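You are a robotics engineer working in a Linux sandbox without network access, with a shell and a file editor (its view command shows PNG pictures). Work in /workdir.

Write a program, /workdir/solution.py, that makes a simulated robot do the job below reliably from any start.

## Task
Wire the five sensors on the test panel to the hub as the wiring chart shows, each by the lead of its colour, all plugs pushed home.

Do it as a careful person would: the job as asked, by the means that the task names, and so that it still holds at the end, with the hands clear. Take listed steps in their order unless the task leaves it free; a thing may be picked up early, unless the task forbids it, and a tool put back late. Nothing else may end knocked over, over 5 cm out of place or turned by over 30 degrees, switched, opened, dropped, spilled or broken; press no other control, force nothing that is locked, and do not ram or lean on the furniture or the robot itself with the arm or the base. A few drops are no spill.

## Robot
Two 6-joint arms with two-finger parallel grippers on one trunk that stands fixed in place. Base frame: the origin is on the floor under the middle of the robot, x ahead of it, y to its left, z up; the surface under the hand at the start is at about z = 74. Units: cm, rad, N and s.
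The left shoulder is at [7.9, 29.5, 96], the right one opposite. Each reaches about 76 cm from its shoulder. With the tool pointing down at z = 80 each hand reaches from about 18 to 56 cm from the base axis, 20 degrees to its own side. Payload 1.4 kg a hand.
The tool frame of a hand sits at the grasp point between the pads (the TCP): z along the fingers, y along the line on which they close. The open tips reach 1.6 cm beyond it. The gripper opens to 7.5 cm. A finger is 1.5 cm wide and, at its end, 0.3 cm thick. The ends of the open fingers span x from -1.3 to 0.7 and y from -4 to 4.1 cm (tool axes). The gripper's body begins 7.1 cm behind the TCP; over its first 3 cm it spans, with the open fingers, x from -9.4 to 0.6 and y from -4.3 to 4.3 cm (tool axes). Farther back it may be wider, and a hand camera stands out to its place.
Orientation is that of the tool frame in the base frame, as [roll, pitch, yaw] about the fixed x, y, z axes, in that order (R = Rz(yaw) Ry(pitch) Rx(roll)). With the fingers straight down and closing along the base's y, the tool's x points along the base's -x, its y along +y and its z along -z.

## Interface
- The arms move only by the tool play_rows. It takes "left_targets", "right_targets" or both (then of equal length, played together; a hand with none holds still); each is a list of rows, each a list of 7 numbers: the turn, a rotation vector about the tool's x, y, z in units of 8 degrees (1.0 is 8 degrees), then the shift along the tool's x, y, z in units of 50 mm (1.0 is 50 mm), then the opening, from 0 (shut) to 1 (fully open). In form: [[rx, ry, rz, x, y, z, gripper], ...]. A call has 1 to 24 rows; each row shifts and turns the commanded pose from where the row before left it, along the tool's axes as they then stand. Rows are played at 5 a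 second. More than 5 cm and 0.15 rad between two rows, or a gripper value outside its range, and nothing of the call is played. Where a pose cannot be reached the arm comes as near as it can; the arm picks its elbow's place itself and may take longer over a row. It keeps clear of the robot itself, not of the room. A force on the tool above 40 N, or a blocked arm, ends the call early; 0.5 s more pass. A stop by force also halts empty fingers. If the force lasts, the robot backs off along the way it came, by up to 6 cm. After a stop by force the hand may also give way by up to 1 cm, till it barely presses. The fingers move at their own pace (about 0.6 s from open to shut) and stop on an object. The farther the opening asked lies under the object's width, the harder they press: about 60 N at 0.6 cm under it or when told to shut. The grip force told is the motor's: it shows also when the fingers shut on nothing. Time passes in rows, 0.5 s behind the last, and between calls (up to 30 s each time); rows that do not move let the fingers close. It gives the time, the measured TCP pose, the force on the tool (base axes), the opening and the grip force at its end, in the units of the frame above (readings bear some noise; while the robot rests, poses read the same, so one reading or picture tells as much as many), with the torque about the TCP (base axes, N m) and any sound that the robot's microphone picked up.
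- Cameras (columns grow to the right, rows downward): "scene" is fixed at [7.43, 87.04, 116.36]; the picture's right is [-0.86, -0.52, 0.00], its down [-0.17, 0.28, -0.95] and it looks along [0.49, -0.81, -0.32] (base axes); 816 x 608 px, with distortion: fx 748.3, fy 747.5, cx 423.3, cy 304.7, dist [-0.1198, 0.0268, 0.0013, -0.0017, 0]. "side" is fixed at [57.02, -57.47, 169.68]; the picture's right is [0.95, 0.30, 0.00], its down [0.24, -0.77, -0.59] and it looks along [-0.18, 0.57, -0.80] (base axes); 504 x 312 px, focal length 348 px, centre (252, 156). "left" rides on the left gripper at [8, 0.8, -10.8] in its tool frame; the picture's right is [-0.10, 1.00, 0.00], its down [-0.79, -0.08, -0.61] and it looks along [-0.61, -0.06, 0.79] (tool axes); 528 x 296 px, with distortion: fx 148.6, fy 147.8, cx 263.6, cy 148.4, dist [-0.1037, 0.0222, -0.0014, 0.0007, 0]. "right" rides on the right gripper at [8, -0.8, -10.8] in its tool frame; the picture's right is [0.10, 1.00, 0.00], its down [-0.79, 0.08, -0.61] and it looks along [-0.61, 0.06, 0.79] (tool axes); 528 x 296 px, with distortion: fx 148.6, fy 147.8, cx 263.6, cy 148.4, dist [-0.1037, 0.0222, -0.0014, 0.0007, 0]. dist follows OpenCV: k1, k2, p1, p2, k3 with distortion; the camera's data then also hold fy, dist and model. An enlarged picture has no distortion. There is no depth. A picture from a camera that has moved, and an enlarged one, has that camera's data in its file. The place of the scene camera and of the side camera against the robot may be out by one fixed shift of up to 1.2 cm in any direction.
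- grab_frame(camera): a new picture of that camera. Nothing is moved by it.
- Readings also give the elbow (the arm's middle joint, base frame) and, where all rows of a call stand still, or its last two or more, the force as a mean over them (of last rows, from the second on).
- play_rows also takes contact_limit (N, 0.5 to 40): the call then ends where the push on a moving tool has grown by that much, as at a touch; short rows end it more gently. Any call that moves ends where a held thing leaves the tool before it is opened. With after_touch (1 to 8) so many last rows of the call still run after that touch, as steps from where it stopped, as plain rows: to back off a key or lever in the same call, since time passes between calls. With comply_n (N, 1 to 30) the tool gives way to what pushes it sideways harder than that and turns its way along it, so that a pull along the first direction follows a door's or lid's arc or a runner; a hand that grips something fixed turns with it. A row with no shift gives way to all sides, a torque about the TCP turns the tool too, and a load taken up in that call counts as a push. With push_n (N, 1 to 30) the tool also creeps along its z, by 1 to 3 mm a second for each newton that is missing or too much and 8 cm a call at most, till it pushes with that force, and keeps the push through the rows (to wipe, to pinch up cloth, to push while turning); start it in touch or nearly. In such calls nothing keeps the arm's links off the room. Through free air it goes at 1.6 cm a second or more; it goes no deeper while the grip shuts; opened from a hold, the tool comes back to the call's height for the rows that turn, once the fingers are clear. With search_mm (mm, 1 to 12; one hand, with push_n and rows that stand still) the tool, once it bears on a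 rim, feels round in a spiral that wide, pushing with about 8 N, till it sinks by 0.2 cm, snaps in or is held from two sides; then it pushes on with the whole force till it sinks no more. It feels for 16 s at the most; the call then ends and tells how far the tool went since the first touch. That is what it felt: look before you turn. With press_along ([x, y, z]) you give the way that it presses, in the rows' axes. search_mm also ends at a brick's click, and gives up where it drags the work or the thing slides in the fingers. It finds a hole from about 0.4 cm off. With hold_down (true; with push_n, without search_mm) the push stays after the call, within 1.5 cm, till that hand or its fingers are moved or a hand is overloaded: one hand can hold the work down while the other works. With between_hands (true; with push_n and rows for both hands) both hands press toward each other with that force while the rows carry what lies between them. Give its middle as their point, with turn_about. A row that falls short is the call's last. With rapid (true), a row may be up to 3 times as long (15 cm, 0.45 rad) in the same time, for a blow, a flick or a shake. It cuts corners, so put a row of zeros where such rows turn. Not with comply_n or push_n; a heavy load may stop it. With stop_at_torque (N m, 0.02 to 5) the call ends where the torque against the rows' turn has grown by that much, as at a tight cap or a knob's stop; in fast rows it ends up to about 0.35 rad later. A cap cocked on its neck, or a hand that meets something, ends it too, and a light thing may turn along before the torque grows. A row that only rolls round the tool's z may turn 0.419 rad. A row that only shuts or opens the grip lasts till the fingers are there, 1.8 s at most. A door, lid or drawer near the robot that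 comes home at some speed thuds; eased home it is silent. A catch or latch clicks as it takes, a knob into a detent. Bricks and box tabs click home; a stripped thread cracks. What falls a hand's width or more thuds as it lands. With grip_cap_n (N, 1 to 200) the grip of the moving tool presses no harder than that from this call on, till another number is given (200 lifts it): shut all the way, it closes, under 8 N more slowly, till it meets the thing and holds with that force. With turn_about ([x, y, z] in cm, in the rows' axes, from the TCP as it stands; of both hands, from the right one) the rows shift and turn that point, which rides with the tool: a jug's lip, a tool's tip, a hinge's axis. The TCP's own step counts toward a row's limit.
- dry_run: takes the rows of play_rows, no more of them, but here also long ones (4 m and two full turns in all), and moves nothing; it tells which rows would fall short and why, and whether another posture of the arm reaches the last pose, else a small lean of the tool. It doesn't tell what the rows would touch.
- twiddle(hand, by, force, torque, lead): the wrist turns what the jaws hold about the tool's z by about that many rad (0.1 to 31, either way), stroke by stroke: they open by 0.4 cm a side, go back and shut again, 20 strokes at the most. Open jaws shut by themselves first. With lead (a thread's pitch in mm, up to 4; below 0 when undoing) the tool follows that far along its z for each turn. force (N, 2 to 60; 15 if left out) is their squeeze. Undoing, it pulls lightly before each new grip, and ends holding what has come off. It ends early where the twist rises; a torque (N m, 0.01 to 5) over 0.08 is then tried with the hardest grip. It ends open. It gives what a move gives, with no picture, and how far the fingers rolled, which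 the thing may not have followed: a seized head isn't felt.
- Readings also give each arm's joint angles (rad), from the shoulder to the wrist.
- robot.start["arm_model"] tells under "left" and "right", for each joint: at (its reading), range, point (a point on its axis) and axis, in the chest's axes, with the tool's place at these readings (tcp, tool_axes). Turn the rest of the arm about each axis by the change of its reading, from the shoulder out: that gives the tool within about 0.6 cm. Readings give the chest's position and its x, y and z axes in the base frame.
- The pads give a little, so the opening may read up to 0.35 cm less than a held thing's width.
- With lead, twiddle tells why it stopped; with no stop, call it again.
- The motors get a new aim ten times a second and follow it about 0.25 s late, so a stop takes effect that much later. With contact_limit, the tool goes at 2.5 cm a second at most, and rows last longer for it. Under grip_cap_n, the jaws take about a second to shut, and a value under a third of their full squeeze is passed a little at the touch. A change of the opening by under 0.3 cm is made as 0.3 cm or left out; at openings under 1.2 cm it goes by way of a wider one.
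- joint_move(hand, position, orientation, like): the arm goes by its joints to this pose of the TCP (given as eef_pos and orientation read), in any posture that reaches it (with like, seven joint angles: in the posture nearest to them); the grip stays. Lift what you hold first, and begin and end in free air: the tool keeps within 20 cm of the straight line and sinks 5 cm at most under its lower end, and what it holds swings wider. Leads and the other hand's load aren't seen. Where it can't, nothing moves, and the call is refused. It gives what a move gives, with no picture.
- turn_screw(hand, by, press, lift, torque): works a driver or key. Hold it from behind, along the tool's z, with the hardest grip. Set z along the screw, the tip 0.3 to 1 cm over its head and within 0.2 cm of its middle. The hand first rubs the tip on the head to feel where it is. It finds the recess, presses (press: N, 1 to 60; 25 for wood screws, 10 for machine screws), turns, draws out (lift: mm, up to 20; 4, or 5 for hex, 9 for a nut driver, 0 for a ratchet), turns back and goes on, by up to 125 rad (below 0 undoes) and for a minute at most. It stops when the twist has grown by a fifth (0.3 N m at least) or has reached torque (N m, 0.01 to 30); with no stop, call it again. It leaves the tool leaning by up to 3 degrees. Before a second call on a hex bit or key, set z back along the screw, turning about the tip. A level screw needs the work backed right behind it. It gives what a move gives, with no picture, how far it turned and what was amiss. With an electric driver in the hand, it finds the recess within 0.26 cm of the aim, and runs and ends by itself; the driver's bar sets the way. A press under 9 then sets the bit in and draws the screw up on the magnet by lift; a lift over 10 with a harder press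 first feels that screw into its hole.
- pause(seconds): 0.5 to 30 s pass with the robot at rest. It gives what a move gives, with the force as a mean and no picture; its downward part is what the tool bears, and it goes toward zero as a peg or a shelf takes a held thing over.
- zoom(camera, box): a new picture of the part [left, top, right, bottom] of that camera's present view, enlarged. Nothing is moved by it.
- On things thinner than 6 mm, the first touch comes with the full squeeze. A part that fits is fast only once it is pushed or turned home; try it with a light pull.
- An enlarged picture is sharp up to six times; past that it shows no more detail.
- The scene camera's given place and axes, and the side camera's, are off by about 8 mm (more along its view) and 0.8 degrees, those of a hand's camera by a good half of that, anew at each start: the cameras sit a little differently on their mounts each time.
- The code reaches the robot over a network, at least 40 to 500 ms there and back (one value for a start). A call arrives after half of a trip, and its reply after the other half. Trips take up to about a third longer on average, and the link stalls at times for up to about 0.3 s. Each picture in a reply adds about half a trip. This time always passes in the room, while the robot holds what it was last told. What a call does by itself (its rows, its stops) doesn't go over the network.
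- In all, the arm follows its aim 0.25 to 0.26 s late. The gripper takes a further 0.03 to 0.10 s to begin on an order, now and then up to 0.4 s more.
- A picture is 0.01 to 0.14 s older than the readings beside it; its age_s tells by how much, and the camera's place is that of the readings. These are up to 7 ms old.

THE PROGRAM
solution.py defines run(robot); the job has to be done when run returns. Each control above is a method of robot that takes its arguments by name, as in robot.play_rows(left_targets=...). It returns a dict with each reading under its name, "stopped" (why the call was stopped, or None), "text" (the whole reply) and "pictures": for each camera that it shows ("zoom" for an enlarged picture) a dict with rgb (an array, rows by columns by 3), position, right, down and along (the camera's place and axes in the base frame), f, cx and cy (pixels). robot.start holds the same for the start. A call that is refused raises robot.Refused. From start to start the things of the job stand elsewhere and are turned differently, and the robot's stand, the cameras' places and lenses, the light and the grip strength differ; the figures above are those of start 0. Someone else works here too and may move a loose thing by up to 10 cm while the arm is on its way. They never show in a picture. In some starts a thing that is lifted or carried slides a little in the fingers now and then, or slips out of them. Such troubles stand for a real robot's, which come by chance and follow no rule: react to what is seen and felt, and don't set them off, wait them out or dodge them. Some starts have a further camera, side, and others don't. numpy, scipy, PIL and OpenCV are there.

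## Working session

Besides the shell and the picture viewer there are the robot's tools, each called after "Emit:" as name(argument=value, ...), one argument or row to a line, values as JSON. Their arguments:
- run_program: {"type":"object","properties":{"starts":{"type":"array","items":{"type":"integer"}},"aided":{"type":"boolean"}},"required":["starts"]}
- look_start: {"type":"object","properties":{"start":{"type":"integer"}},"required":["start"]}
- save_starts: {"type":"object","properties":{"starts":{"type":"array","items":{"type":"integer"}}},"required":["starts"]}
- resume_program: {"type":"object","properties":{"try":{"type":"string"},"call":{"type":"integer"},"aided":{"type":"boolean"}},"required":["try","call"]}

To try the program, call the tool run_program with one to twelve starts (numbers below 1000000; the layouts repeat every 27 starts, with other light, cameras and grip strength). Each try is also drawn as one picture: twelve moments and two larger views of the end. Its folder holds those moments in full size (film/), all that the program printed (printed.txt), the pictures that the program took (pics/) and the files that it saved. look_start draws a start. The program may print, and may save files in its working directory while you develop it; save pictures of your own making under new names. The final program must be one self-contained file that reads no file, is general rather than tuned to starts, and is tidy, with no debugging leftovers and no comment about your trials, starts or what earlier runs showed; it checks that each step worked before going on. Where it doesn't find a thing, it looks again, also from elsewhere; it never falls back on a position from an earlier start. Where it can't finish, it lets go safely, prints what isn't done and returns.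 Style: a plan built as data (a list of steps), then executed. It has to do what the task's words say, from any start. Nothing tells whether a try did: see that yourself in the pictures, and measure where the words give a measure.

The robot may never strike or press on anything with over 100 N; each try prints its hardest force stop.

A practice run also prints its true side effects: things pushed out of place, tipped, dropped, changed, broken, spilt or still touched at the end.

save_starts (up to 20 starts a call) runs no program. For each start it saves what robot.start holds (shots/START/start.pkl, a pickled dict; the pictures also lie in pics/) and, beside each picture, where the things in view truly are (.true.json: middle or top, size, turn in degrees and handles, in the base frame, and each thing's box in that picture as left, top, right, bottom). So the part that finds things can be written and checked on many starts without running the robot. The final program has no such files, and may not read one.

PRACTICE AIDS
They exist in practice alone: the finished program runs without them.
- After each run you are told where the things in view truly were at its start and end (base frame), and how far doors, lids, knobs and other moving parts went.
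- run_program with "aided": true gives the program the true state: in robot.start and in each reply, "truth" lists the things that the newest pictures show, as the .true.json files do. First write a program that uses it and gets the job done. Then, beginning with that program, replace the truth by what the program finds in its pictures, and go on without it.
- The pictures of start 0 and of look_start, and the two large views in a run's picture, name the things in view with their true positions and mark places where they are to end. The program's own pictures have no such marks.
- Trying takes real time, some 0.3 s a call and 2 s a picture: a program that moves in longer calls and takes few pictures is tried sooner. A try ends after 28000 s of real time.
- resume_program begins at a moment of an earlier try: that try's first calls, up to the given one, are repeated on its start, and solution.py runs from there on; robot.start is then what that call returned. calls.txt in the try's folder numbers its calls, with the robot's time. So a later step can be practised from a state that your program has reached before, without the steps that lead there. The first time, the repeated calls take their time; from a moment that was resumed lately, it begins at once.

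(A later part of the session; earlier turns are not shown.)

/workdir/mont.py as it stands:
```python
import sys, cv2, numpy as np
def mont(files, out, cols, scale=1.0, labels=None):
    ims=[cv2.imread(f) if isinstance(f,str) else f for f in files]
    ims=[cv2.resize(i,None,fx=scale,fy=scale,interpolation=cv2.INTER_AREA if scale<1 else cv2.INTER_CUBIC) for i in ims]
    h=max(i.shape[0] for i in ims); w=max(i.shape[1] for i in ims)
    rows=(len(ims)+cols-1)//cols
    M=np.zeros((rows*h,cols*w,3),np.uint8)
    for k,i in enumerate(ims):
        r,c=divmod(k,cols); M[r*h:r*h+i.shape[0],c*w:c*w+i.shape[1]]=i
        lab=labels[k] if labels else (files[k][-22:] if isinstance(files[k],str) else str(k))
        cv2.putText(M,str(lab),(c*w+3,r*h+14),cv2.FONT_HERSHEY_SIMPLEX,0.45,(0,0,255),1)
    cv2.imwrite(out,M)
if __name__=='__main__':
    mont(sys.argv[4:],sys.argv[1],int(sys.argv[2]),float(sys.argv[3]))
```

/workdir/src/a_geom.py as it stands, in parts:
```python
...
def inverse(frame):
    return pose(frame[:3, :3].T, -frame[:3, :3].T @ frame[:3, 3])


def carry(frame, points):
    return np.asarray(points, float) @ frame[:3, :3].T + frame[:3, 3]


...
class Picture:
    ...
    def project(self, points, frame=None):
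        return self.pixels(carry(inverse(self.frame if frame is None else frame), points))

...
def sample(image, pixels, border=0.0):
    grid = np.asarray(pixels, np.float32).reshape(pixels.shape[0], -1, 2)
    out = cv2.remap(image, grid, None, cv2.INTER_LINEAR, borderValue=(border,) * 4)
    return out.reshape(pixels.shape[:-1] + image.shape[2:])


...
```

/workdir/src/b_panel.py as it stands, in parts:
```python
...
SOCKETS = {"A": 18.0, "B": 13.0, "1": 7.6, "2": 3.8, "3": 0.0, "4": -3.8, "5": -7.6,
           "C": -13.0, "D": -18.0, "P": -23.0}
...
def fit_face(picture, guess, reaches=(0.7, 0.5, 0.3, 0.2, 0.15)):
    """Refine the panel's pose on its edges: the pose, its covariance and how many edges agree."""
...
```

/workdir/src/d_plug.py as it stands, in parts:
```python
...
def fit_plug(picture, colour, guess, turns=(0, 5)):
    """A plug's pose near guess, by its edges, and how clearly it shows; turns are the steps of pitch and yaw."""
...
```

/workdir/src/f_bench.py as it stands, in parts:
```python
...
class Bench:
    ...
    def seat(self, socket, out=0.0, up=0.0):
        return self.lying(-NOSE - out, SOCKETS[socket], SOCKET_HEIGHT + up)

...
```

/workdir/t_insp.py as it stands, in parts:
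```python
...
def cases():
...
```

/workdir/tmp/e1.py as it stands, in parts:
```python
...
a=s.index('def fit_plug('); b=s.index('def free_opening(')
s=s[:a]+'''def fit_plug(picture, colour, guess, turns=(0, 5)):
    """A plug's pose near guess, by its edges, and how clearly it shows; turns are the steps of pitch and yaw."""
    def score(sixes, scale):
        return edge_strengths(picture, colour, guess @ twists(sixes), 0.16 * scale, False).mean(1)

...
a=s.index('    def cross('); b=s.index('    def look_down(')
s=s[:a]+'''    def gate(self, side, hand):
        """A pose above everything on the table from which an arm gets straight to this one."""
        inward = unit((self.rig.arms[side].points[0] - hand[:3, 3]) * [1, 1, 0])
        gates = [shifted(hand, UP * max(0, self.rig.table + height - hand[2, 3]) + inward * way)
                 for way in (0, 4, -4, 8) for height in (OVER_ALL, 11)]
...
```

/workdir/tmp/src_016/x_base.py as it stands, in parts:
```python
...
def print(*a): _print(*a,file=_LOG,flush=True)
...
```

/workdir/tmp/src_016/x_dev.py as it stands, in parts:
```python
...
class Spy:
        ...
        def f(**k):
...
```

```bash
cd /workdir && cat src/x_dev2.py src/x_hook.py src/x_stress.py t_insp.py t_run.py show.py brief.py ed.py t_snap.py t_plan5.py
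```

```text
import pickle, time
np.set_printoptions(precision=2, suppress=True, linewidth=170)
_LOG = open('out.txt', 'w')
_T0 = time.time()
def log(*a):
    print(*a, file=_LOG, flush=True)
class Spy:
    def __init__(s, robot):
        s.r = robot; s.start = robot.start; s.Refused = robot.Refused; s.n = 0; s.truth = robot.start.get('truth'); s.t = 0
    def __getattr__(s, name):
        def f(**k):
            r = getattr(s.r, name)(**k); s.n += 1
            if r.get('truth'): s.truth = r['truth']
            if 'time_s' in r:
                s.t = r['time_s']
                h = 'left' if 'left_targets' in k or k.get('hand') == 'left' else 'right'
                opts = {a: (np.round(b, 2).tolist()) for a, b in k.items() if not a.endswith('targets') and a != 'hand'}
                known = ('time_s', 'left_', 'right_', 'chest', 'left joints', 'right joints')
                extra = [l for l in r['text'].split('\n') if not l.startswith(known)]
                log(f"  [{s.n} t={s.t} {name} {h[0]} n={len(k.get(h + '_targets', []))} {opts or ''}] {r[h + '_eef_pos']} F={r.get(h + '_mean force', r[h + '_contact_force'])} gap={r[h + '_opening']} {r['stopped'] or ''} {extra or ''}")
            return r
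        return f
def snap(rig, name, P, half=10, cams=('scene',)):
    for cam in cams:
        c = rig.robot.start['pictures'][cam]
        d = np.array(P) - c['position']; z = d @ c['along']
        u = c['cx'] + c['f'] * (d @ c['right']) / z; v = c['cy'] + c['f'] * (d @ c['down']) / z
        w = half * c['f'] / z; H, W = c['rgb'].shape[:2]
        r = rig.robot.zoom(camera=cam, box=[int(b) for b in (max(0, u - w), max(0, v - w * H / W), min(W, u + w), min(H, v + w * H / W))])
        cv2.imwrite(f'{name}_{cam}.png', r['pictures']['zoom']['rgb'][..., ::-1])
def keep(picture, name, **more):
    d = {k: v for k, v in picture.__dict__.items() if k not in ('smooth', 'tints')}; d['rgb'] = d['rgb'].astype(np.uint8); d.update(more)
    pickle.dump(d, open(name + '.pkl', 'wb')); cv2.imwrite(name + '.png', d['rgb'][..., ::-1])
def true_plugs(rig, colour):
    return [t for t in rig.robot.truth if t['name'] == colour + ' plug']

# ---- development hooks
import sys, traceback
N=[0]; TAG=['']; FAILS=[0]; MAXFAIL=8; MAXREAL=7000
class Abort(Exception): pass
def _hook(name, after=None, quiet=False):
    inner=globals()[name]
    def outer(*a, **k):
        old=TAG[0]; TAG[0]=name
        try: r=inner(*a, **k)
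        finally: TAG[0]=old
        if after: after(r,*a)
        return r
    outer.__name__=name; globals()[name]=outer
def _step(name):
    inner=globals()[name]
    def outer(bench,*a):
        log('==',name,*a,'call',bench.rig.robot.n,'real',round(time.time()-_T0))
        if FAILS[0]>=MAXFAIL or time.time()-_T0>MAXREAL: raise Abort()
        try: r=inner(bench,*a)
        except Failed as e:
            log('!! FAILED',e); FAILS[0]+=1
            if a and a[0] in COLOURS: snap(bench.rig,f'f{N[0]:03d}',bench.at(-8,bench.place_of(pose(position=bench.hints[a[0]]))[1],3),25)
            raise
        if bench.rig.robot.truth and a[0] in COLOURS: log('   truth',rel(bench,a[0]))
        return r
    outer.__name__=name; globals()[name]=outer
def rel(bench,colour):
    return [(carry(inverse(bench.rig.panel),t['centre']).round(1).tolist(),t['yaw']) for t in true_plugs(bench.rig,colour)]
_shoot=Rig.shoot
def shoot(self,side,box):
    p=_shoot(self,side,box); N[0]+=1; who=sys._getframe(2).f_code.co_name; p.n=N[0]
    keep(p,f'p{N[0]:03d}_{who}',truth=self.robot.truth,table=self.table,panel=self.panel,hand=self.hand(side),gap=self.gap(side),cam=self.arms[side].camera)
    p.truth=self.robot.truth; return p
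Rig.shoot=shoot
_sight=Rig.sight_panel
def sight(self,p,wide=False):
    ok=_sight(self,p,wide)
    if not ok: log('   NO SIGHT',p.n)
    return ok
Rig.sight_panel=sight
def _rel(b,P): return (b.place_of(P).round(1).tolist(),round(np.degrees(yaw_of(P))))
_sightings=Bench.sightings
def sightings(self,p,c):
    r=_sightings(self,p,c)
    if r: log('   saw',p.n,c,[_rel(self,s.plug) for s in r])
    return r
Bench.sightings=sightings
_depth=Bench.depth_in
def depth_in(self,p,s,c):
    r=_depth(self,p,s,c); log('   depth',p.n,s,c,r and round(r,2)); return r
Bench.depth_in=depth_in
def _placed(r,s,a,b,c,P):
    T=min([t for t in b_truth(b) if t['name']==c+' plug'],key=lambda t:np.linalg.norm(t['centre']-r[0][:3,3]),default=None)
    pickle.dump((s.n,a.n,b.n,c,P,T),open(f'q{b.n:03d}.pkl','wb'))
    log('   placed',b.n,c,(inverse(P)@r[0])[:3,3],'pitch %.0f'%np.degrees(pitch_of(r[0])),'clear %.2f'%r[1],'' if r[2] else 'RAISED',T and (T['tilt'],T['centre'][2]))
def b_truth(p): return p.truth or []
_hook('place_plug',_placed)
_hook('fit_held',lambda r,p,*a: log('   held',p[-1].n,r[0][3:],'%.2f'%r[1]))
_hook('take',lambda r,b,side,s,g: log('   took',side,[k for k,x in enumerate(GRASPS) if np.allclose(x,g)],'open %.1f'%opening_for(s,g),(inverse(b.load.grasp@inverse(g)))[:3,3],'pitch %.0f'%np.degrees(rotvec(b.load.grasp@inverse(g))[1])))
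_hook('line_up',lambda r,b,s,bias: log('   lined',r,bias,carry(inverse(b.seat(s))@b.rig.hand(b.load.side)@inverse(b.load.grasp),[TIP,0,0])-[TIP,0,0]))
def _hang(r,b,plugs):
    if b.place_of(plugs[-1])[2]>25 and b.rig.robot.truth:
        snap(b.rig,f'h{N[0]:03d}',plugs[-1][:3,3]-[0,0,18],32); log('   hang',_rel(b,plugs[-1]),rel(b,b.load.colour))
_hook('haul',_hang)
_hook('put_down',lambda r,b,s: log('   put',_rel(b,s)))
_hook('wiring_plan',lambda r,b: log('PLAN',b.wiring,[(s[0].__name__,*s[1:]) for s in r]))
for _n in ('calibrate','read_chart','find_leads','move_lead','plug_in','inspect'): _step(_n)
_run=run
def run(robot):
    spy=Spy(robot)
    try: _run(spy)
    except Abort: print('aborted')
    except Exception: log(traceback.format_exc()); raise
    log('END calls',spy.n,'real',round(time.time()-_T0))
_loose=loose_plugs
def loose_plugs(bench,colour,*a):
    r=_loose(bench,colour,*a)
    return r[::-1] if colour not in bench.laid else r
MAXFAIL=9
from t_run import *
import re,collections
R=collections.defaultdict(list)
def cases():
    for f in sorted(glob.glob('runs/0[12]*/out.txt')):
        run=f.split('/')[1]; b=None
        for m in re.finditer(r'depth (\d+) (\w) (\w+) (\S+)',open(f).read()):
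            if b is None: b,_=bench_for(int(run.split('start')[1])%27); last=None
            if last!=m[1]:
                p=pic(run,int(m[1])); last=m[1]
                seen,_,sup=fit_face(p,inverse(p.frame)@p.panel)
                if sup>50: p.frame=p.panel@inverse(seen)
                b.rig.calibration.mean[:4]=[*p.panel[:3,3],yaw_of(p.panel)]
            yield run,int(m[1]),b,p,m[2],m[3],m[4]
if __name__=='__main__':
  for run,n,b,p,s,c,d in cases():
    if c!='black' and run<'021': continue
    fits=[fit_plug(p,c,b.seat(s,o)) for o in (0,.8)]; P,cl=max(fits,key=lambda f:f[1]); off=(inverse(b.seat(s))@P)[:3,3]
    R[c].append((cl,*off[:2]))
    if c=='black' and (cl<.45 or abs(off[0])>.2): print(run,n,s,d,'cl %.2f'%cl,off)
  for c,r in R.items(): print(c,len(r),np.percentile(r,[0,5,50,95,100],axis=0).T)
from t_plan import *
import sys
np.set_printoptions(precision=2,suppress=True,linewidth=170)
def pic(run,n):
    f=glob.glob(f'runs/{run}/p{n:03d}_*.pkl')[0]; d=pickle.load(open(f,'rb'))
    p=Picture.__new__(Picture); p.__dict__.update(d); p.rgb=p.rgb.astype(np.float32)
    p.smooth, p.tints = cv2.GaussianBlur(balanced(p.rgb), (0, 0), 0.7), {}
    return p
def bench_of(run):
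    k=int(run.split('start')[1])%27; b,T=bench_for(k)
    n=max(int(f.split('/p')[-1][:3]) for f in glob.glob(f'runs/{run}/p*_read_chart.pkl'))
    p=pic(run,n); b.chart=find_chart(p)[0]; b.rig.calibration.mean[:4]=[*p.panel[:3,3],yaw_of(p.panel)]
    return b,T
import sys,glob
from mont import mont
run,scale,cols=sys.argv[1],float(sys.argv[2]),int(sys.argv[3]); fs=[]
for a in sys.argv[4:]:
    if '/' in a: run2,a=a.split('/'); d=glob.glob(f'runs/*{run2}')[-1]
    else: d=f'runs/{run}'
    fs+=sorted(glob.glob(f'{d}/p{int(a):03d}_*.png') if a.isdigit() else glob.glob(f'{d}/{a}*.png'))[:1]
import cv2
ims=[cv2.imread(f) for f in fs]; ims=[cv2.resize(i,(528,int(i.shape[0]*528/i.shape[1])))[:296] for i in ims]
mont(ims,'tmp/a.png',cols,scale,[f[9:-4] for f in fs])
import sys,re
t=open(f'runs/{sys.argv[1]}/out.txt').read()
a=t.find(sys.argv[2]) if len(sys.argv)>2 else t.find('PLAN'); b=t.find(sys.argv[3],a+5) if len(sys.argv)>3 else len(t)
out=''
for l in t[a:b].split('\n'):
    if l.startswith('  [') : 
        if 'snap' in l: out+=' SNAP'
        continue
    l=re.sub(r'\s+',' ',l).replace(', ',',').replace(',0.8]',']').replace('plug_in ','').replace("'","").strip()
    if l.startswith('held'): w=l.replace('[',' ').replace(']',' ').split(); out+=f' h{w[4]}/{w[5]}'; continue
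    if l.startswith('PLAN'): l=l[l.index('}')+1:]
    if l.startswith('truth'): continue
    l=re.sub(r' (yellow|black|green|orange|purple) (?=\[)',' ',l).replace('lined True','L').replace(' open','').replace('clear ','c').replace('pitch ','p')
    out+=('\n' if l.startswith(('==','!!')) else ' |')+re.sub(r' call \d+ real \d+','',l)
print(out)
def edit(f,*pairs):
    s=open('/workdir/src/'+f).read()
    for a,b in zip(pairs[::2],pairs[1::2]):
        assert s.count(a)==1,(f,a,s.count(a))
        s=s.replace(a,b)
    open('/workdir/src/'+f,'w').write(s)
import re,glob,sys,collections,numpy as np
for pat in sys.argv[1:]:
    R=[]
    for f in sorted(glob.glob(f'runs/{pat}/out.txt')):
        L=open(f).read().split('\n'); moves=0; cur=None
        for i,l in enumerate(L):
            if l.startswith('== plug_in'): cur=l.split()[2:4]
            if 'took' in l: side=l.split()[1]; start=i
            m=re.search(r'lined (\w+) (\S+) \[(.*)\]',l)
            if m:
                v=list(map(float,m[3].split())); n=sum('n=2 ' in x for x in L[start:i]); start=i
                snap=m[1]=='True' and any('snap' in x for x in L[i+1:i+3])
                pre=re.search(r'\] \[(.*?)\] F=\[(.*?)\]',L[i+1]); last=[x for x in L[:i] if x.startswith('  [') and 'play_rows' in x][-1]
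                F=re.search(r'F=\[(.*?)\]',last)[1]
                R.append(dict(f=f.split('/')[1],c=cur,side=side,ok=m[1]=='True',bias=float(m[2]),v=v,n=n,snap=snap,F=F))
    print(pat,len(R))
    for b in (0,.2,-.2):
        S=[r for r in R if r['bias']==b]; print('  bias',b,len(S),'lined',sum(r['ok'] for r in S),'snap',sum(r['snap'] for r in S))
    S=[r for r in R if r['bias']==0 and r['ok']]
    for key,name in ((lambda r:r['n'],'moves'),(lambda r:r['side'],'side'),(lambda r:r['c'][1],'socket'),(lambda r:r['f'][4:],'run'),(lambda r:round(r['v'][2]*10),'z'),(lambda r:round(r['v'][1]*10),'y')):
        D=collections.defaultdict(list)
        for r in S: D[key(r)].append(r['snap'])
        print('  ',name,' '.join(f'{k}:{sum(v)}/{len(v)}' for k,v in sorted(D.items())))
from t_run import *
L=pickle.load(open('tmp/panels.pkl','rb'))
b0,_=bench_of('020_start133')
g['opening_for']=lambda s,gr:3.0
g['take']=lambda b,side,s,gr: print('     take',side,[k for k,x in enumerate(GRASPS) if np.allclose(x,gr)],b.place_of(s.plug)[:2].round(),end='')
g['follow']=lambda b,way: print(' way',[b.place_of(p).round().astype(int).tolist() for p in way])
g['put_down']=lambda b,s: None
for k in map(int,sys.argv[1:]) if sys.argv[1:] else range(27):
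    b,T=bench_for(k); v=L[k]
    P={c:[t for t in T if t['name']==c+' plug'] for c in COLOURS}
    y=min([-12.5,-7.5,-2.5,2.5,7.5],key=lambda y:abs(y-v[1])); x=min([48.9,53.9],key=lambda x:abs(x-v[0]))
    b.rig.calibration.mean[:4]=[x,y,78,0]
    C=[t for t in T if t['name']=='wiring chart']
    if C:
        R0=pose(turn([0,0,rad(C[0]['yaw']+88)]),C[0]['centre'])@inverse(pose(position=[73.6,-13.7,87.3])); b.chart=R0@b0.chart
    b.wiring=dict(yellow=('A','2'),orange=('B','5'),green=('C','1'),purple=('D','3'),black=('P','4'))
    for c in COLOURS:
        b.plugs[c]=[]
        for t in P[c]:
            if all(np.linalg.norm(t['centre']-q[:3,3])>1 for q in b.plugs[c]): b.plugs[c].append(aimed(t['centre'],rad((t['yaw']+180)%180-90)))
    plan=wiring_plan(b)
    print(k,x,y,bool(C),' '.join(s[1][:3]+(s[2] if s[0].__name__=='plug_in' else '>%.0f..%.0f'%s[2:]) for s in plan))
    done=set()
    for f,c,*a in plan:
        if c in done:
            if f is plug_in: b.seated[a[0]]=c
            continue
        done.add(c); S=[Sighting(c,p,None) for p in b.plugs[c]]
        if f is move_lead:
            def lift(s):
                mate=np.copysign(6,mate_side(b,s)); spots=free_spots(b,c,s.plug,a[0]-min(mate,0),a[1]-max(mate,0),(0,20,-20),mate)
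                return relocate(b,s,spots,mate,True)
            if c!='yellow':
                if not any(lift(s) for s in sorted(S,key=lambda s:-mate_side(b,s))): print('   !! cannot lift',c)
        else:
            S.sort(key=lambda s:-a[1]*mate_side(b,s))
            if not S: print('  no truth',c); b.seated[a[0]]=c; continue
            sides=arms_for(b,S[0].plug,a[0])
            if not any(way_in(b,sd,S[0],a[0]) for sd in sides):
                spots=open_spots(b,c,S[0].plug)[:150]; handy=[s for s in spots if arms_for(b,s,a[0])]
                print('   relocate',c)
                if not any(relocate(b,*m) for m in product(S,(handy,spots))): print('   !! stuck',c)
            b.seated[a[0]]=c
```

```bash
cd /workdir && python3 t_snap.py '019*' '020*' '021*' && ls runs | tail -40 | tr '\n' ' '
```

```text
019* 73
  bias 0 61 lined 60 snap 50
  bias 0.2 11 lined 11 snap 10
  bias -0.2 1 lined 0 snap 0
   moves 2:26/27 3:14/19 4:10/14
   side left:27/31 right:23/29
   socket 1:5/6 2:6/6 3:5/6 4:5/6 5:3/6 A:4/7 B:5/6 C:6/6 D:5/5 P:6/6
   run start0:8/10 start12:9/10 start17:9/10 start18:9/10 start6:6/10 start9:9/10
   z -2:3/4 -1:10/12 0:21/24 1:16/20
   y -2:0/1 -1:8/9 0:30/37 1:11/12 2:1/1
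020* 131
  bias 0 113 lined 110 snap 97
  bias 0.2 16 lined 15 snap 14
  bias -0.2 2 lined 1 snap 0
   moves 2:50/50 3:31/39 4:16/20 5:0/1
   side left:35/42 right:62/68
   socket 1:8/10 2:10/10 3:10/11 4:11/12 5:11/12 A:7/9 B:10/11 C:10/11 D:9/12 P:11/12
   run start116:9/10 start118:10/10 start119:10/10 start121:10/10 start122:7/10 start123:9/11 start127:8/9 start128:8/9 start129:8/10 start131:10/10 start132:4/5 start133:4/6
   z -3:2/2 -2:6/7 -1:11/13 0:51/60 1:27/28
   y -2:3/4 -1:25/28 0:54/61 1:13/15 2:2/2
021* 187
  bias 0 133 lined 132 snap 94
  bias 0.2 39 lined 39 snap 24
  bias -0.2 15 lined 15 snap 3
   moves 2:43/47 3:31/41 4:8/16 5:2/2 6:4/7 7:2/5 8:2/4 9:0/2 10:0/3 11:2/5
   side left:32/55 right:62/77
   socket 1:9/12 2:7/15 3:12/13 4:9/12 5:9/12 A:7/15 B:7/12 C:12/13 D:11/14 P:11/14
   run start132:9/11 start133:7/11 start190:5/13 start191:8/10 start192:9/11 start193:9/10 start194:9/10 start196:6/10 start205:9/12 start211:7/13 start214:8/11 start215:8/10
   z -1:9/17 0:58/83 1:26/30 2:0/1 3:1/1
   y -1:21/31 0:59/81 1:14/20
017_start22 017_start4 017_start6 017_start7 018_start0 018_start12 018_start17 018_start25 018_start6 018_start9 019_start0 019_start12 019_start17 019_start18 019_start6 019_start9 020_start116 020_start118 020_start119 020_start121 020_start122 020_start123 020_start127 020_start128 020_start129 020_start131 020_start132 020_start133 021_start132 021_start133 021_start190 021_start191 021_start192 021_start193 021_start194 021_start196 021_start205 021_start211 021_start214 021_start215 
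```

```bash
cd /workdir && time python3 t_insp.py
```

```text
016_start16 131 4 -0.0 cl 0.39 [0. 0. 0.]
016_start3 127 4 -0.0 cl 0.36 [ 0.   -0.08  0.  ]
016_start3 129 P 0.25 cl 0.50 [-0.25  0.04  0.  ]
016_start5 137 4 None cl 0.25 [-1.8 -0.2  0. ]
016_start5 140 4 0.05 cl 0.35 [ 0.01 -0.12  0.  ]
017_start1 142 4 0.05 cl 0.33 [-0.05 -0.04  0.  ]
017_start1 144 P 0.11 cl 0.53 [-0.24  0.12  0.  ]
017_start22 136 4 -0.0 cl 0.41 [ 0.   -0.04  0.  ]
017_start4 130 4 0.05 cl 0.38 [0.01 0.   0.  ]
017_start7 126 4 0.05 cl 0.38 [-0.05 -0.16  0.  ]
019_start0 159 4 0.05 cl 0.32 [-0.   -0.04  0.  ]
019_start12 138 4 0.06 cl 0.34 [-0.05 -0.12  0.  ]
019_start17 143 4 -0.01 cl 0.39 [ 0.01 -0.08  0.  ]
019_start18 162 4 -0.0 cl 0.35 [-0.12 -0.2   0.  ]
019_start6 175 4 0.05 cl 0.40 [-0.05 -0.12  0.  ]
019_start9 147 4 0.0 cl 0.43 [ 0.   -0.08  0.  ]
020_start116 152 4 0.05 cl 0.34 [ 0.01 -0.04  0.  ]
020_start118 128 4 0.0 cl 0.38 [-0.   -0.04  0.  ]
020_start119 137 4 0.0 cl 0.40 [ 0.   -0.08  0.  ]
020_start121 150 4 0.06 cl 0.38 [-0.06 -0.04  0.  ]
020_start122 152 4 -0.0 cl 0.39 [ 0.   -0.08  0.  ]
020_start123 162 4 -0.0 cl 0.37 [ 0.  -0.2  0. ]
020_start127 149 4 0.0 cl 0.34 [ 0.   -0.04  0.  ]
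020_start128 166 4 -0.01 cl 0.37 [ 0.01 -0.12  0.  ]
020_start129 146 4 0.05 cl 0.40 [-0.05 -0.08  0.  ]
020_start131 135 4 0.06 cl 0.36 [-0.05 -0.08  0.  ]
020_start132 103 4 -0.01 cl 0.43 [0.01 0.   0.  ]
021_start132 157 4 0.05 cl 0.38 [ 0.   -0.08  0.  ]
021_start133 185 4 None cl 0.30 [0.69 0.12 0.  ]
021_start133 187 P 0.24 cl 0.60 [-0.24  0.16  0.  ]
021_start133 188 4 None cl 0.29 [-0.24 -0.48  0.  ]
021_start133 189 4 None cl 0.30 [ 0.88 -0.36  0.  ]
021_start133 190 4 0.3 cl 0.32 [-0.3   0.32  0.  ]
021_start190 205 4 -0.01 cl 0.39 [ 0.01 -0.12  0.  ]
021_start191 131 4 0.05 cl 0.40 [-0.05 -0.04  0.  ]
021_start192 175 4 0.05 cl 0.38 [ 0.   -0.04  0.  ]
021_start193 146 4 -0.01 cl 0.30 [ 0.01 -0.08  0.  ]
021_start194 148 4 0.42 cl 0.31 [-0.42 -0.32  0.  ]
021_start194 151 4 0.06 cl 0.35 [-0.06 -0.04  0.  ]
021_start196 146 4 0.11 cl 0.36 [-0.11 -0.16  0.  ]
021_start205 170 4 0.05 cl 0.35 [-0.05  0.    0.  ]
021_start211 202 4 0.05 cl 0.37 [-0.05 -0.08  0.  ]
021_start214 162 4 None cl 0.31 [0.75 0.36 0.  ]
021_start214 164 P 0.56 cl 0.71 [-0.56  0.32  0.  ]
021_start214 165 4 None cl 0.27 [-0.24 -0.44  0.  ]
021_start214 166 P 0.68 cl 0.76 [-0.68  0.24  0.  ]
021_start214 167 4 -0.81 cl 0.32 [0.81 0.08 0.  ]
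021_start214 168 P 0.56 cl 0.75 [-0.62  0.28  0.  ]
021_start214 169 P 0.61 cl 0.62 [-0.61  0.28  0.  ]
021_start214 190 4 None cl 0.31 [0.75 0.36 0.  ]
021_start214 193 4 None cl 0.27 [-0.24 -0.4   0.  ]
021_start214 194 4 -0.88 cl 0.31 [0.87 0.04 0.  ]
021_start215 138 4 0.05 cl 0.39 [-0.06 -0.08  0.  ]
black 86 [[ 0.25  0.3   0.41  0.62  0.76]
 [-1.8  -0.53 -0.05  0.73  0.88]
 [-0.48 -0.29  0.    0.28  0.36]]
orange 26 [[ 0.56  0.56  0.64  0.7   0.7 ]
 [-0.05 -0.04  0.01  0.12  0.19]
 [-0.08 -0.04  0.02  0.12  0.12]]
green 26 [[ 0.58  0.59  0.63  0.69  0.7 ]
 [-0.19 -0.1   0.    0.05  0.06]
 [-0.08 -0.08 -0.    0.04  0.04]]
yellow 27 [[ 0.34  0.49  0.56  0.69  0.69]
 [-0.69 -0.04  0.06  0.14  0.19]
 [-0.36 -0.04  0.    0.18  0.2 ]]
purple 27 [[ 0.46  0.63  0.67  0.7   0.71]
 [-1.67 -0.06  0.    0.05  0.08]
 [-0.6  -0.08 -0.    0.04  0.04]]
real	0m11.897s
user	0m12.005s
sys	0m0.136s
```

```bash
cd /workdir && cat > t_insp2.py <<'E'
from t_insp import *
from mont import mont
want=[('021_start214',162),('021_start214',165),('021_start214',167),('021_start133',185),('021_start133',190),('021_start194',148),('021_start194',151),('021_start193',146),('019_start0',159),('016_start5',137),('016_start5',140),('020_start118',128)]
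ims=[];names=[]
for run,n,b,p,s,c,d in cases():
    if s=='4' and (run,n) in want:
        u=p.project(b.seat(s,-1)[:3,3]).astype(int); im=np.clip(p.rgb,0,255).astype(np.uint8)[...,::-1]
        im=cv2.copyMakeBorder(im,100,100,100,100,0)[u[1]+40:u[1]+170,u[0]+35:u[0]+165]
        ims.append(cv2.resize(im,(260,260),interpolation=cv2.INTER_CUBIC)); names.append(f'{run[4:]} {n}')
mont(ims,'tmp/a.png',4,1.0,names)
E
python3 t_insp2.py
```

```text
(no output)
```

View /workdir/tmp/a.png

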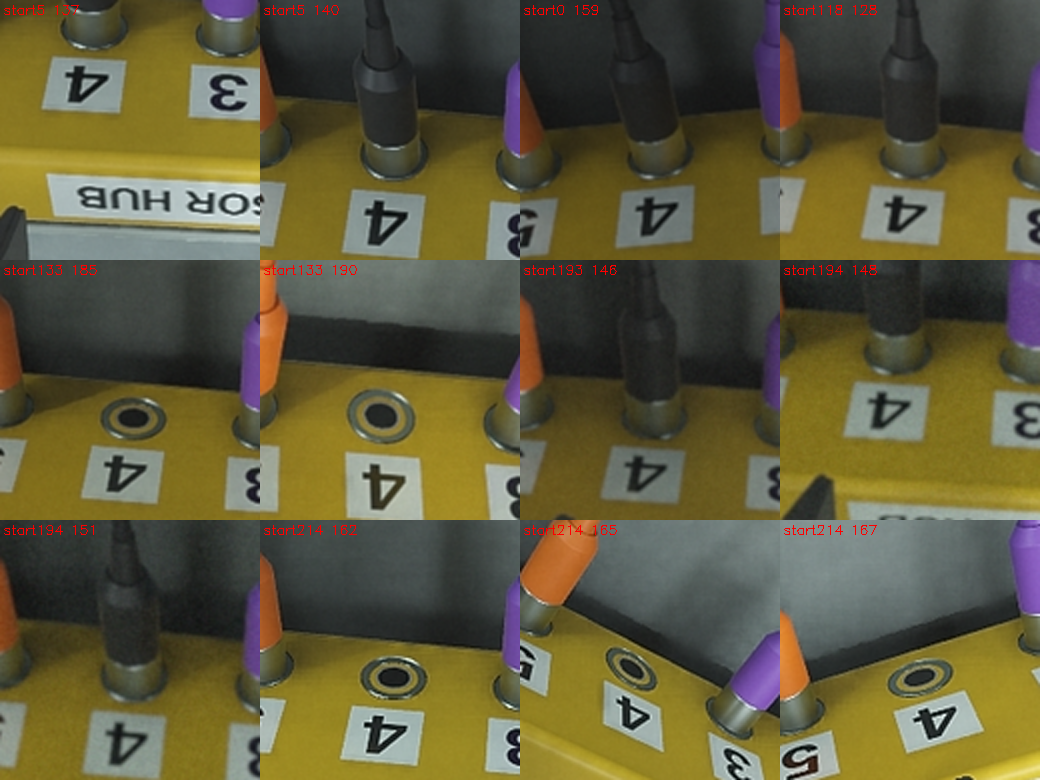

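```bash
cd /workdir && cat > t_insp3.py <<'E'
from t_insp import *
rows=[]
for run,n,b,p,s,c,d in cases():
    if run<'017': continue
    seen,_,sup=fit_face(p,inverse(p.frame)@p.panel)
    grey=sample(p.smooth.max(2),p.project(carry(p.panel,[[[0,SOCKETS[s]+y,0] for y in (-0.6,-0.15,0,0.15,0.6)]])))[0]
    r=grey[1:4].mean()/grey[[0,4]].mean()
    fits=[fit_plug(p,c,b.seat(s,o)) for o in (0,.8)]; P,cl=max(fits,key=lambda f:f[1]); off=(inverse(b.seat(s))@P)[:3,3]
    rows.append((r,run,n,s,c,d,sup,grey,cl,off))
rows.sort(key=lambda r:r[0])
for r in rows[:30]: print('%.2f'%r[0],*r[1:8],'%.2f'%r[8],r[9])
print(len(rows),np.percentile([r[0] for r in rows],[10,50,90]), np.percentile([r[6] for r in rows],[0,2,10,50,90]))
for r in rows[30:]:
    if abs(r[9][:2]).max()>.2: print('%.2f'%r[0],*r[1:8],'%.2f'%r[8],r[9])
E
python3 t_insp3.py
```

```text
0.23 021_start214 162 4 black None 146 [1.1  0.26 0.25 0.25 1.11] 0.31 [0.75 0.36 0.  ]
0.23 021_start214 190 4 black None 141 [1.02 0.24 0.25 0.25 1.06] 0.31 [0.75 0.36 0.  ]
0.25 021_start133 185 4 black None 144 [0.87 0.22 0.23 0.22 0.91] 0.30 [0.69 0.12 0.  ]
0.27 021_start133 190 4 black 0.3 131 [1.2  0.32 0.33 0.33 1.21] 0.32 [-0.3   0.32  0.  ]
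0.28 021_start214 193 4 black None 113 [1.11 0.31 0.31 0.3  1.07] 0.27 [-0.24 -0.4   0.  ]
0.29 021_start214 165 4 black None 114 [1.15 0.32 0.32 0.32 1.07] 0.27 [-0.24 -0.44  0.  ]
0.29 021_start214 167 4 black -0.81 133 [1.27 0.38 0.37 0.37 1.31] 0.32 [0.81 0.08 0.  ]
0.29 021_start214 194 4 black -0.88 116 [1.24 0.37 0.35 0.35 1.22] 0.31 [0.87 0.04 0.  ]
0.31 021_start133 188 4 black None 111 [1.   0.31 0.3  0.3  0.97] 0.29 [-0.24 -0.48  0.  ]
0.34 021_start133 189 4 black None 111 [1.09 0.37 0.37 0.36 1.08] 0.30 [ 0.88 -0.36  0.  ]
0.47 021_start214 166 P black 0.68 49 [0.66 0.29 0.32 0.33 0.65] 0.76 [-0.68  0.24  0.  ]
0.51 021_start214 168 P black 0.56 50 [0.66 0.32 0.33 0.32 0.62] 0.75 [-0.62  0.28  0.  ]
0.81 021_start214 164 P black 0.56 62 [0.68 0.35 0.66 0.94 0.92] 0.71 [-0.56  0.32  0.  ]
0.84 021_start194 148 2 yellow None 34 [0.7  1.23 0.91 0.46 1.35] 0.34 [-0.69 -0.36  0.  ]
0.98 021_start194 148 3 purple None 34 [0.93 0.99 1.01 1.22 1.26] 0.46 [-1.67 -0.6   0.  ]
1.06 021_start211 202 4 black 0.05 137 [0.53 0.55 0.54 0.55 0.5 ] 0.37 [-0.05 -0.08  0.  ]
1.09 021_start193 146 4 black -0.01 133 [0.48 0.49 0.53 0.56 0.49] 0.30 [ 0.01 -0.08  0.  ]
1.10 019_start18 159 1 green 0.0 98 [0.66 0.62 0.58 0.5  0.36] 0.60 [ 0.01 -0.08  0.  ]
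1.10 021_start132 157 4 black 0.05 142 [0.55 0.58 0.58 0.58 0.5 ] 0.38 [ 0.   -0.08  0.  ]
1.11 020_start132 103 5 orange -0.08 164 [0.46 0.52 0.52 0.54 0.48] 0.64 [0.08 0.   0.  ]
1.11 020_start116 152 4 black 0.05 133 [0.67 0.7  0.71 0.71 0.6 ] 0.34 [ 0.01 -0.04  0.  ]
1.12 019_start12 138 4 black 0.06 132 [0.65 0.67 0.66 0.63 0.52] 0.34 [-0.05 -0.12  0.  ]
1.12 020_start123 162 4 black -0.0 129 [0.67 0.65 0.65 0.66 0.5 ] 0.37 [ 0.  -0.2  0. ]
1.12 019_start9 147 4 black 0.0 130 [0.55 0.57 0.58 0.6  0.49] 0.43 [ 0.   -0.08  0.  ]
1.13 019_start0 159 2 yellow -0.01 127 [0.67 0.86 0.86 0.92 0.89] 0.50 [0.06 0.04 0.  ]
1.13 021_start192 174 1 green 0.05 98 [0.68 0.67 0.64 0.56 0.43] 0.64 [-0.05 -0.04  0.  ]
1.13 021_start205 170 4 black 0.05 136 [0.65 0.7  0.69 0.69 0.57] 0.35 [-0.05  0.    0.  ]
1.13 021_start215 138 4 black 0.05 128 [0.77 0.82 0.8  0.78 0.64] 0.39 [-0.06 -0.08  0.  ]
1.13 017_start22 136 4 black -0.0 129 [0.76 0.81 0.78 0.77 0.63] 0.41 [ 0.   -0.04  0.  ]
1.13 020_start121 150 4 black 0.06 140 [0.72 0.77 0.75 0.76 0.61] 0.38 [-0.06 -0.04  0.  ]
348 [1.15 1.27 1.65] [ 33.    48.94  57.   122.   137.  ]
1.19 021_start193 146 2 yellow -0.19 133 [0.47 0.64 0.71 0.78 0.72] 0.49 [0.19 0.2  0.  ]
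1.33 021_start214 169 P black 0.61 56 [0.69 1.12 1.17 1.16 1.04] 0.62 [-0.61  0.28  0.  ]
1.35 019_start18 162 4 black -0.0 83 [0.64 0.72 0.75 0.74 0.44] 0.35 [-0.12 -0.2   0.  ]
1.35 021_start194 148 4 black 0.42 34 [0.63 1.15 1.16 1.16 1.07] 0.31 [-0.42 -0.32  0.  ]
1.61 021_start133 187 P black 0.24 51 [0.65 1.03 1.01 1.   0.61] 0.60 [-0.24  0.16  0.  ]
1.65 017_start1 144 P black 0.11 50 [0.52 1.15 1.19 1.11 0.86] 0.53 [-0.24  0.12  0.  ]
```

```bash
cd /workdir && python3 brief.py 021_start214 '== find_leads' | cut -c1-900 | head -40; ls runs/021_start214 | grep -v '^[pq][0-9]' ; cat plotlay.py | head -30
```

```text
== find_leads 0 |saw 17 [([-7.6,-1.8],-12),([-7.7,-7.0],-11)] |saw 17 [([-10.9,11.8],28),([-9.0,6.5],29)] |saw 17 [([-11.1,-18.3],-25),([-8.8,-13.2],-25)] |saw 25 [([-2.8,-36.1],-36),([0.5,-31.6],-36)] |saw 30 [([14.0,16.8],-5),([14.5,22.3],-5)] | [(move_lead,green,21.0,37.0),(move_lead,yellow,36.0,51.0),(plug_in,black,P,1),(plug_in,black,4,1),(plug_in,purple,3,1),(plug_in,purple,D,1),(plug_in,orange,5,1),(plug_in,orange,B,1),(plug_in,green,1,1),(plug_in,green,C,1),(plug_in,yellow,A,1),(plug_in,yellow,2,1)]
== move_lead green 21.0 37.0 0 |saw 33 [([14.9,22.2],-5),([14.4,16.7],-5)] |NO SIGHT 37 |placed 38 [ 0.1 -0.04 0. ] p0 c0.56 None |took left [4] 3.0 [ 0.06 -0.03 -0.07] p-0 |put ([-8.0,27.0],0) |saw 39 [([-7.9,27.0],-24)] |saw 41 [([-8.0,26.9],-25)]
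== move_lead yellow 36.0 51.0 0 |saw 43 [([-7.6,-1.8],-12),([-7.7,-7.0],-11)] |placed 48 [0.19 0.12 0. ] p0 c0.68 None |took left [0] 3.0 [-0.13 0. -0.07] p-0 |put ([-8.0,36.0],0) |saw 49 [([-7.9,35.4],18)] |saw 51 [([-16.4,44.7],50),([-7.9,35.4],18)]
== black P 1 0 |saw 54 [([-11.2,-18.3],-25),([-8.9,-13.2],-25)] |placed 59 [0.01 0.09 0. ] p0 c0.51 None |took right [0] 3.0 [-0.04 0. -0.07] p-0 h0.03/0.42 h0.08/0.42 h-0.03/0.43 |L 0.0 [-1.74 -0.07 0.1 ] SNAP
== black 4 1 0 |saw 63 [([-7.8,-14.2],30)] |placed 67 [ 0.12 -0.2 0. ] p0 c0.54 None |took right [0] 3.0 [-0.13 0. -0.07] p-0 h0.05/0.36 h0.08/0.31 h0.08/0.28 |L 0.0 [-1.69 0.07 0.08] SNAP
== purple 3 1 0 |saw 71 [([-18.1,0.7],-76),([-16.7,3.1],-31)] |placed 76 [0.12 0.12 0. ] p0 c0.65 None |took left [0] 3.0 [-0.16 0. -0.07] p-0 h0.12/0.71 h0.12/0.70 h0.12/0.68 |L 0.0 [-1.8 -0.09 -0.03] SNAP
== purple D 1 0 |saw 80 [([-5.4,-4.7],-7)] |placed 84 [-1. -0.3 0. ] p0 c0.42 None |took right [16] 3.0 [-0.82 0. -0.13] p-1 |put ([-8.0,5.0],0) |saw 85 [([-5.5,3.5],30)] |placed 89 [-0.44 0.06 0.6 ] p-14 c0.66 None |took right [0] 3.0 [-0.27 0. 0.45] p-0 h-0.03/0.75 h-0.03/0.75 h-0.03/0.76 |L 0.0 [-1.79 -0.09 0.06] SNAP
== orange 5 1 0 |saw 93 [([-2.7,-36.3],-36),([0.5,-31.8],-36)] |NO SIGHT 97 |placed 98 [0.12 0.12 0. ] p0 c0.71 None |took right [0] 3.0 [-0.12 0. -0.07] p-0 h0.08/0.78 h0.1/0.78 h0.1/0.79 |L 0.0 [-1.71 0.02 -0.01] SNAP
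== orange B 1 0 |saw 102 [([-15.3,8.2],73)] |placed 106 [-0.19 -0.08 0. ] p0 c0.73 None |took right [0] 3.0 [-0.15 0. -0.07] p-0 h0.08/0.74 h0.08/0.74 h0.18/0.76 h0.15/0.77 h0.15/0.77 |L 0.0 [-1.76 0.08 0.08] h0.15/0.75 h0.15/0.75 h0.15/0.76 h0.15/0.77 h0.15/0.77 |L 0.2 [-1.73 -0.08 0.16] h0.18/0.73 h0.08/0.74 h0.08/0.77 |L -0.2 [-1.76 0.02 -0.29] SNAP
== green 1 1 0 |saw 120 [([-7.8,26.9],-25)] |saw 122 [([-19.7,20.3],-68),([-7.8,26.9],-26)] |placed 127 [0.31 0. 0. ] p0 c0.62 None |took left [0] 3.0 [-0.09 0. -0.07] p0 h0.13/0.64 h0.13/0.64 h0.08/0.64 |L 0.0 [-1.8 -0.1 -0.06] SNAP
== green C 1 0 |saw 131 [([-7.0,23.9],55)] |placed 135 [ 0.06 -0.16 0. ] p0 c0.68 None |took right [0] 3.0 [-0.23 0. -0.07] p-1 h0.05/0.76 h0.05/0.75 h0.08/0.76 |L 0.0 [-1.7 0.09 0.07] SNAP
== yellow A 1 0 |saw 139 [([-16.1,44.7],52),([-7.8,35.2],23)] |placed 144 [ 0.06 -0.24 0. ] p0 c0.67 None |took left [0] 3.0 [-0.18 0. -0.07] p-0 h0.2/0.74 h0.2/0.73 h0.18/0.71 |L 0.0 [-1.7 -0.04 -0. ] SNAP
== yellow 2 1 0 |saw 148 [([-14.7,36.8],78)] |NO SIGHT 151 |placed 152 [-0.13 0. 0. ] p0 c0.69 None |took left [0] 3.0 [-0.18 0. -0.07] p-0 |NO SIGHT 153 h0.13/0.65 h0.15/0.67 h0.18/0.68 h0.13/0.68 h0.13/0.68 |L 0.0 [-1.74 0.07 -0.09] h0.18/0.66 h0.15/0.67 h0.18/0.68 |L 0.2 [-1.76 0.04 0.2 ] SNAP
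== inspect 0 |depth 161 B orange -0.0 |depth 161 1 green -0.01 |depth 161 A yellow -0.0 |depth 162 4 black None |depth 162 3 purple 0.06 |depth 162 2 yellow -0.13 |depth 163 D purple -0.06 |depth 163 5 orange -0.07 |depth 163 C green -0.01 |depth 164 P black 0.56 |depth 165 4 black None |NO SIGHT 166 |depth 166 P black 0.68 |depth 167 4 black -0.81 |depth 168 P black 0.56 |depth 169 P black 0.61 | [(plug_in,black,P,1)]
== black P 1 0 |saw 170 [([-0.9,-22.5],-5)] |placed 174 [-1.71 -0.27 3.04] p10 c0.55 RAISED None |took right [16] 3.0 [0.12 0. 0.46] p-0 |put ([-8.0,23.0],35) |saw 175 [([-8.2,23.2],17)] |placed 179 [ 0.06 -0.09 0.34] p-8 c0.47 None |took right [0] 3.0 [-0.15 0. 0.25] p-9 h0.2/0.29 h0.18/0.26 |NO SIGHT 182 h0.18/0.22 |NO SIGHT 183 h-0.35/0.25 |NO SIGHT 184 h0.18/0.25 |L 0.0 [-1.9 0. -0.1] h-0.5/0.32 h-0.45/0.28 |NO SIGHT 187 h-0.25/0.24 h-0.25/0.41 |L 0.2 [-1.68 0.11 0.23] SNAP
== inspect 0 |depth 189 B orange -0.0 |depth 189 1 green -0.0 |depth 189 A yellow -0.01 |depth 190 4 black None |depth 190 3 purple 0.06 |depth 190 2 yellow -0.07 |depth 191 D purple -0.01 |depth 191 5 orange -0.08 |depth 191 C green -0.0 |depth 192 P black -0.01 |depth 193 4 black None |depth 194 4 black -0.88 |END calls 549 real 2261 |
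calls.txt
film
film.png
out.txt
pics
printed.txt
solution.py
import json,glob,pickle,numpy as np,cv2
from mont import mont
COL=dict(yellow=(0,220,220),orange=(0,130,255),green=(0,180,0),purple=(200,0,150),black=(0,0,0))
ims=[]
for s in range(27):
    th={}
    for f in glob.glob(f'shots/{s}/pics/*.true.json'):
        for t in json.load(open(f))['things']:
            th[(t['name'],tuple(t['centre']))]=t
    d=pickle.load(open(f'shots/{s}/start.pkl','rb'))
    im=np.full((260,400,3),255,np.uint8)
    P=lambda x,y:(int(200-y*4),int(330-x*4))
    for x in range(20,80,10): cv2.line(im,P(x,-50),P(x,50),(220,220,220))
    for y in range(-40,50,10): cv2.line(im,P(0,y),P(90,y),(220,220,220))
    for t in th.values():
        if t['name'].split()[0] not in COL: print('   ',t); continue
        c=COL[t['name'].split()[0]]
        if 'plug' in t['name']:
            a=np.radians(t['yaw']); 
            v=np.array([-np.sin(a),np.cos(a)])*2.25
            cv2.line(im,P(*(t['centre'][:2]-v)),P(*(t['centre'][:2]+v)),c,5)
        else:
            cv2.polylines(im,[np.array([P(*p[:2]) for p in t['corners']])],True,c,1)
    ims.append(im)
    print(s,list(d['pictures']),d['left_eef_pos'],d['right_eef_pos'],d['pictures']['scene']['position'],d['pictures']['scene']['rgb'].shape,d['pictures']['scene']['f'],d['pictures']['left']['rgb'].shape,d['pictures']['left']['f'],d['chest position'], [ (t['centre'][2],t['tilt']) for t in th.values() if 'plug' in t['name'] and t['tilt']!=90], np.median([t['centre'][2] for t in th.values() if 'plug' in t['name']]))
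mont(ims,'tmp/a.png',5,1.0)
```

```bash
cd /workdir && python3 show.py 021_start214 1.0 3 17 43 54 63 71 80 85 93 102
```

```text
(no output)
```

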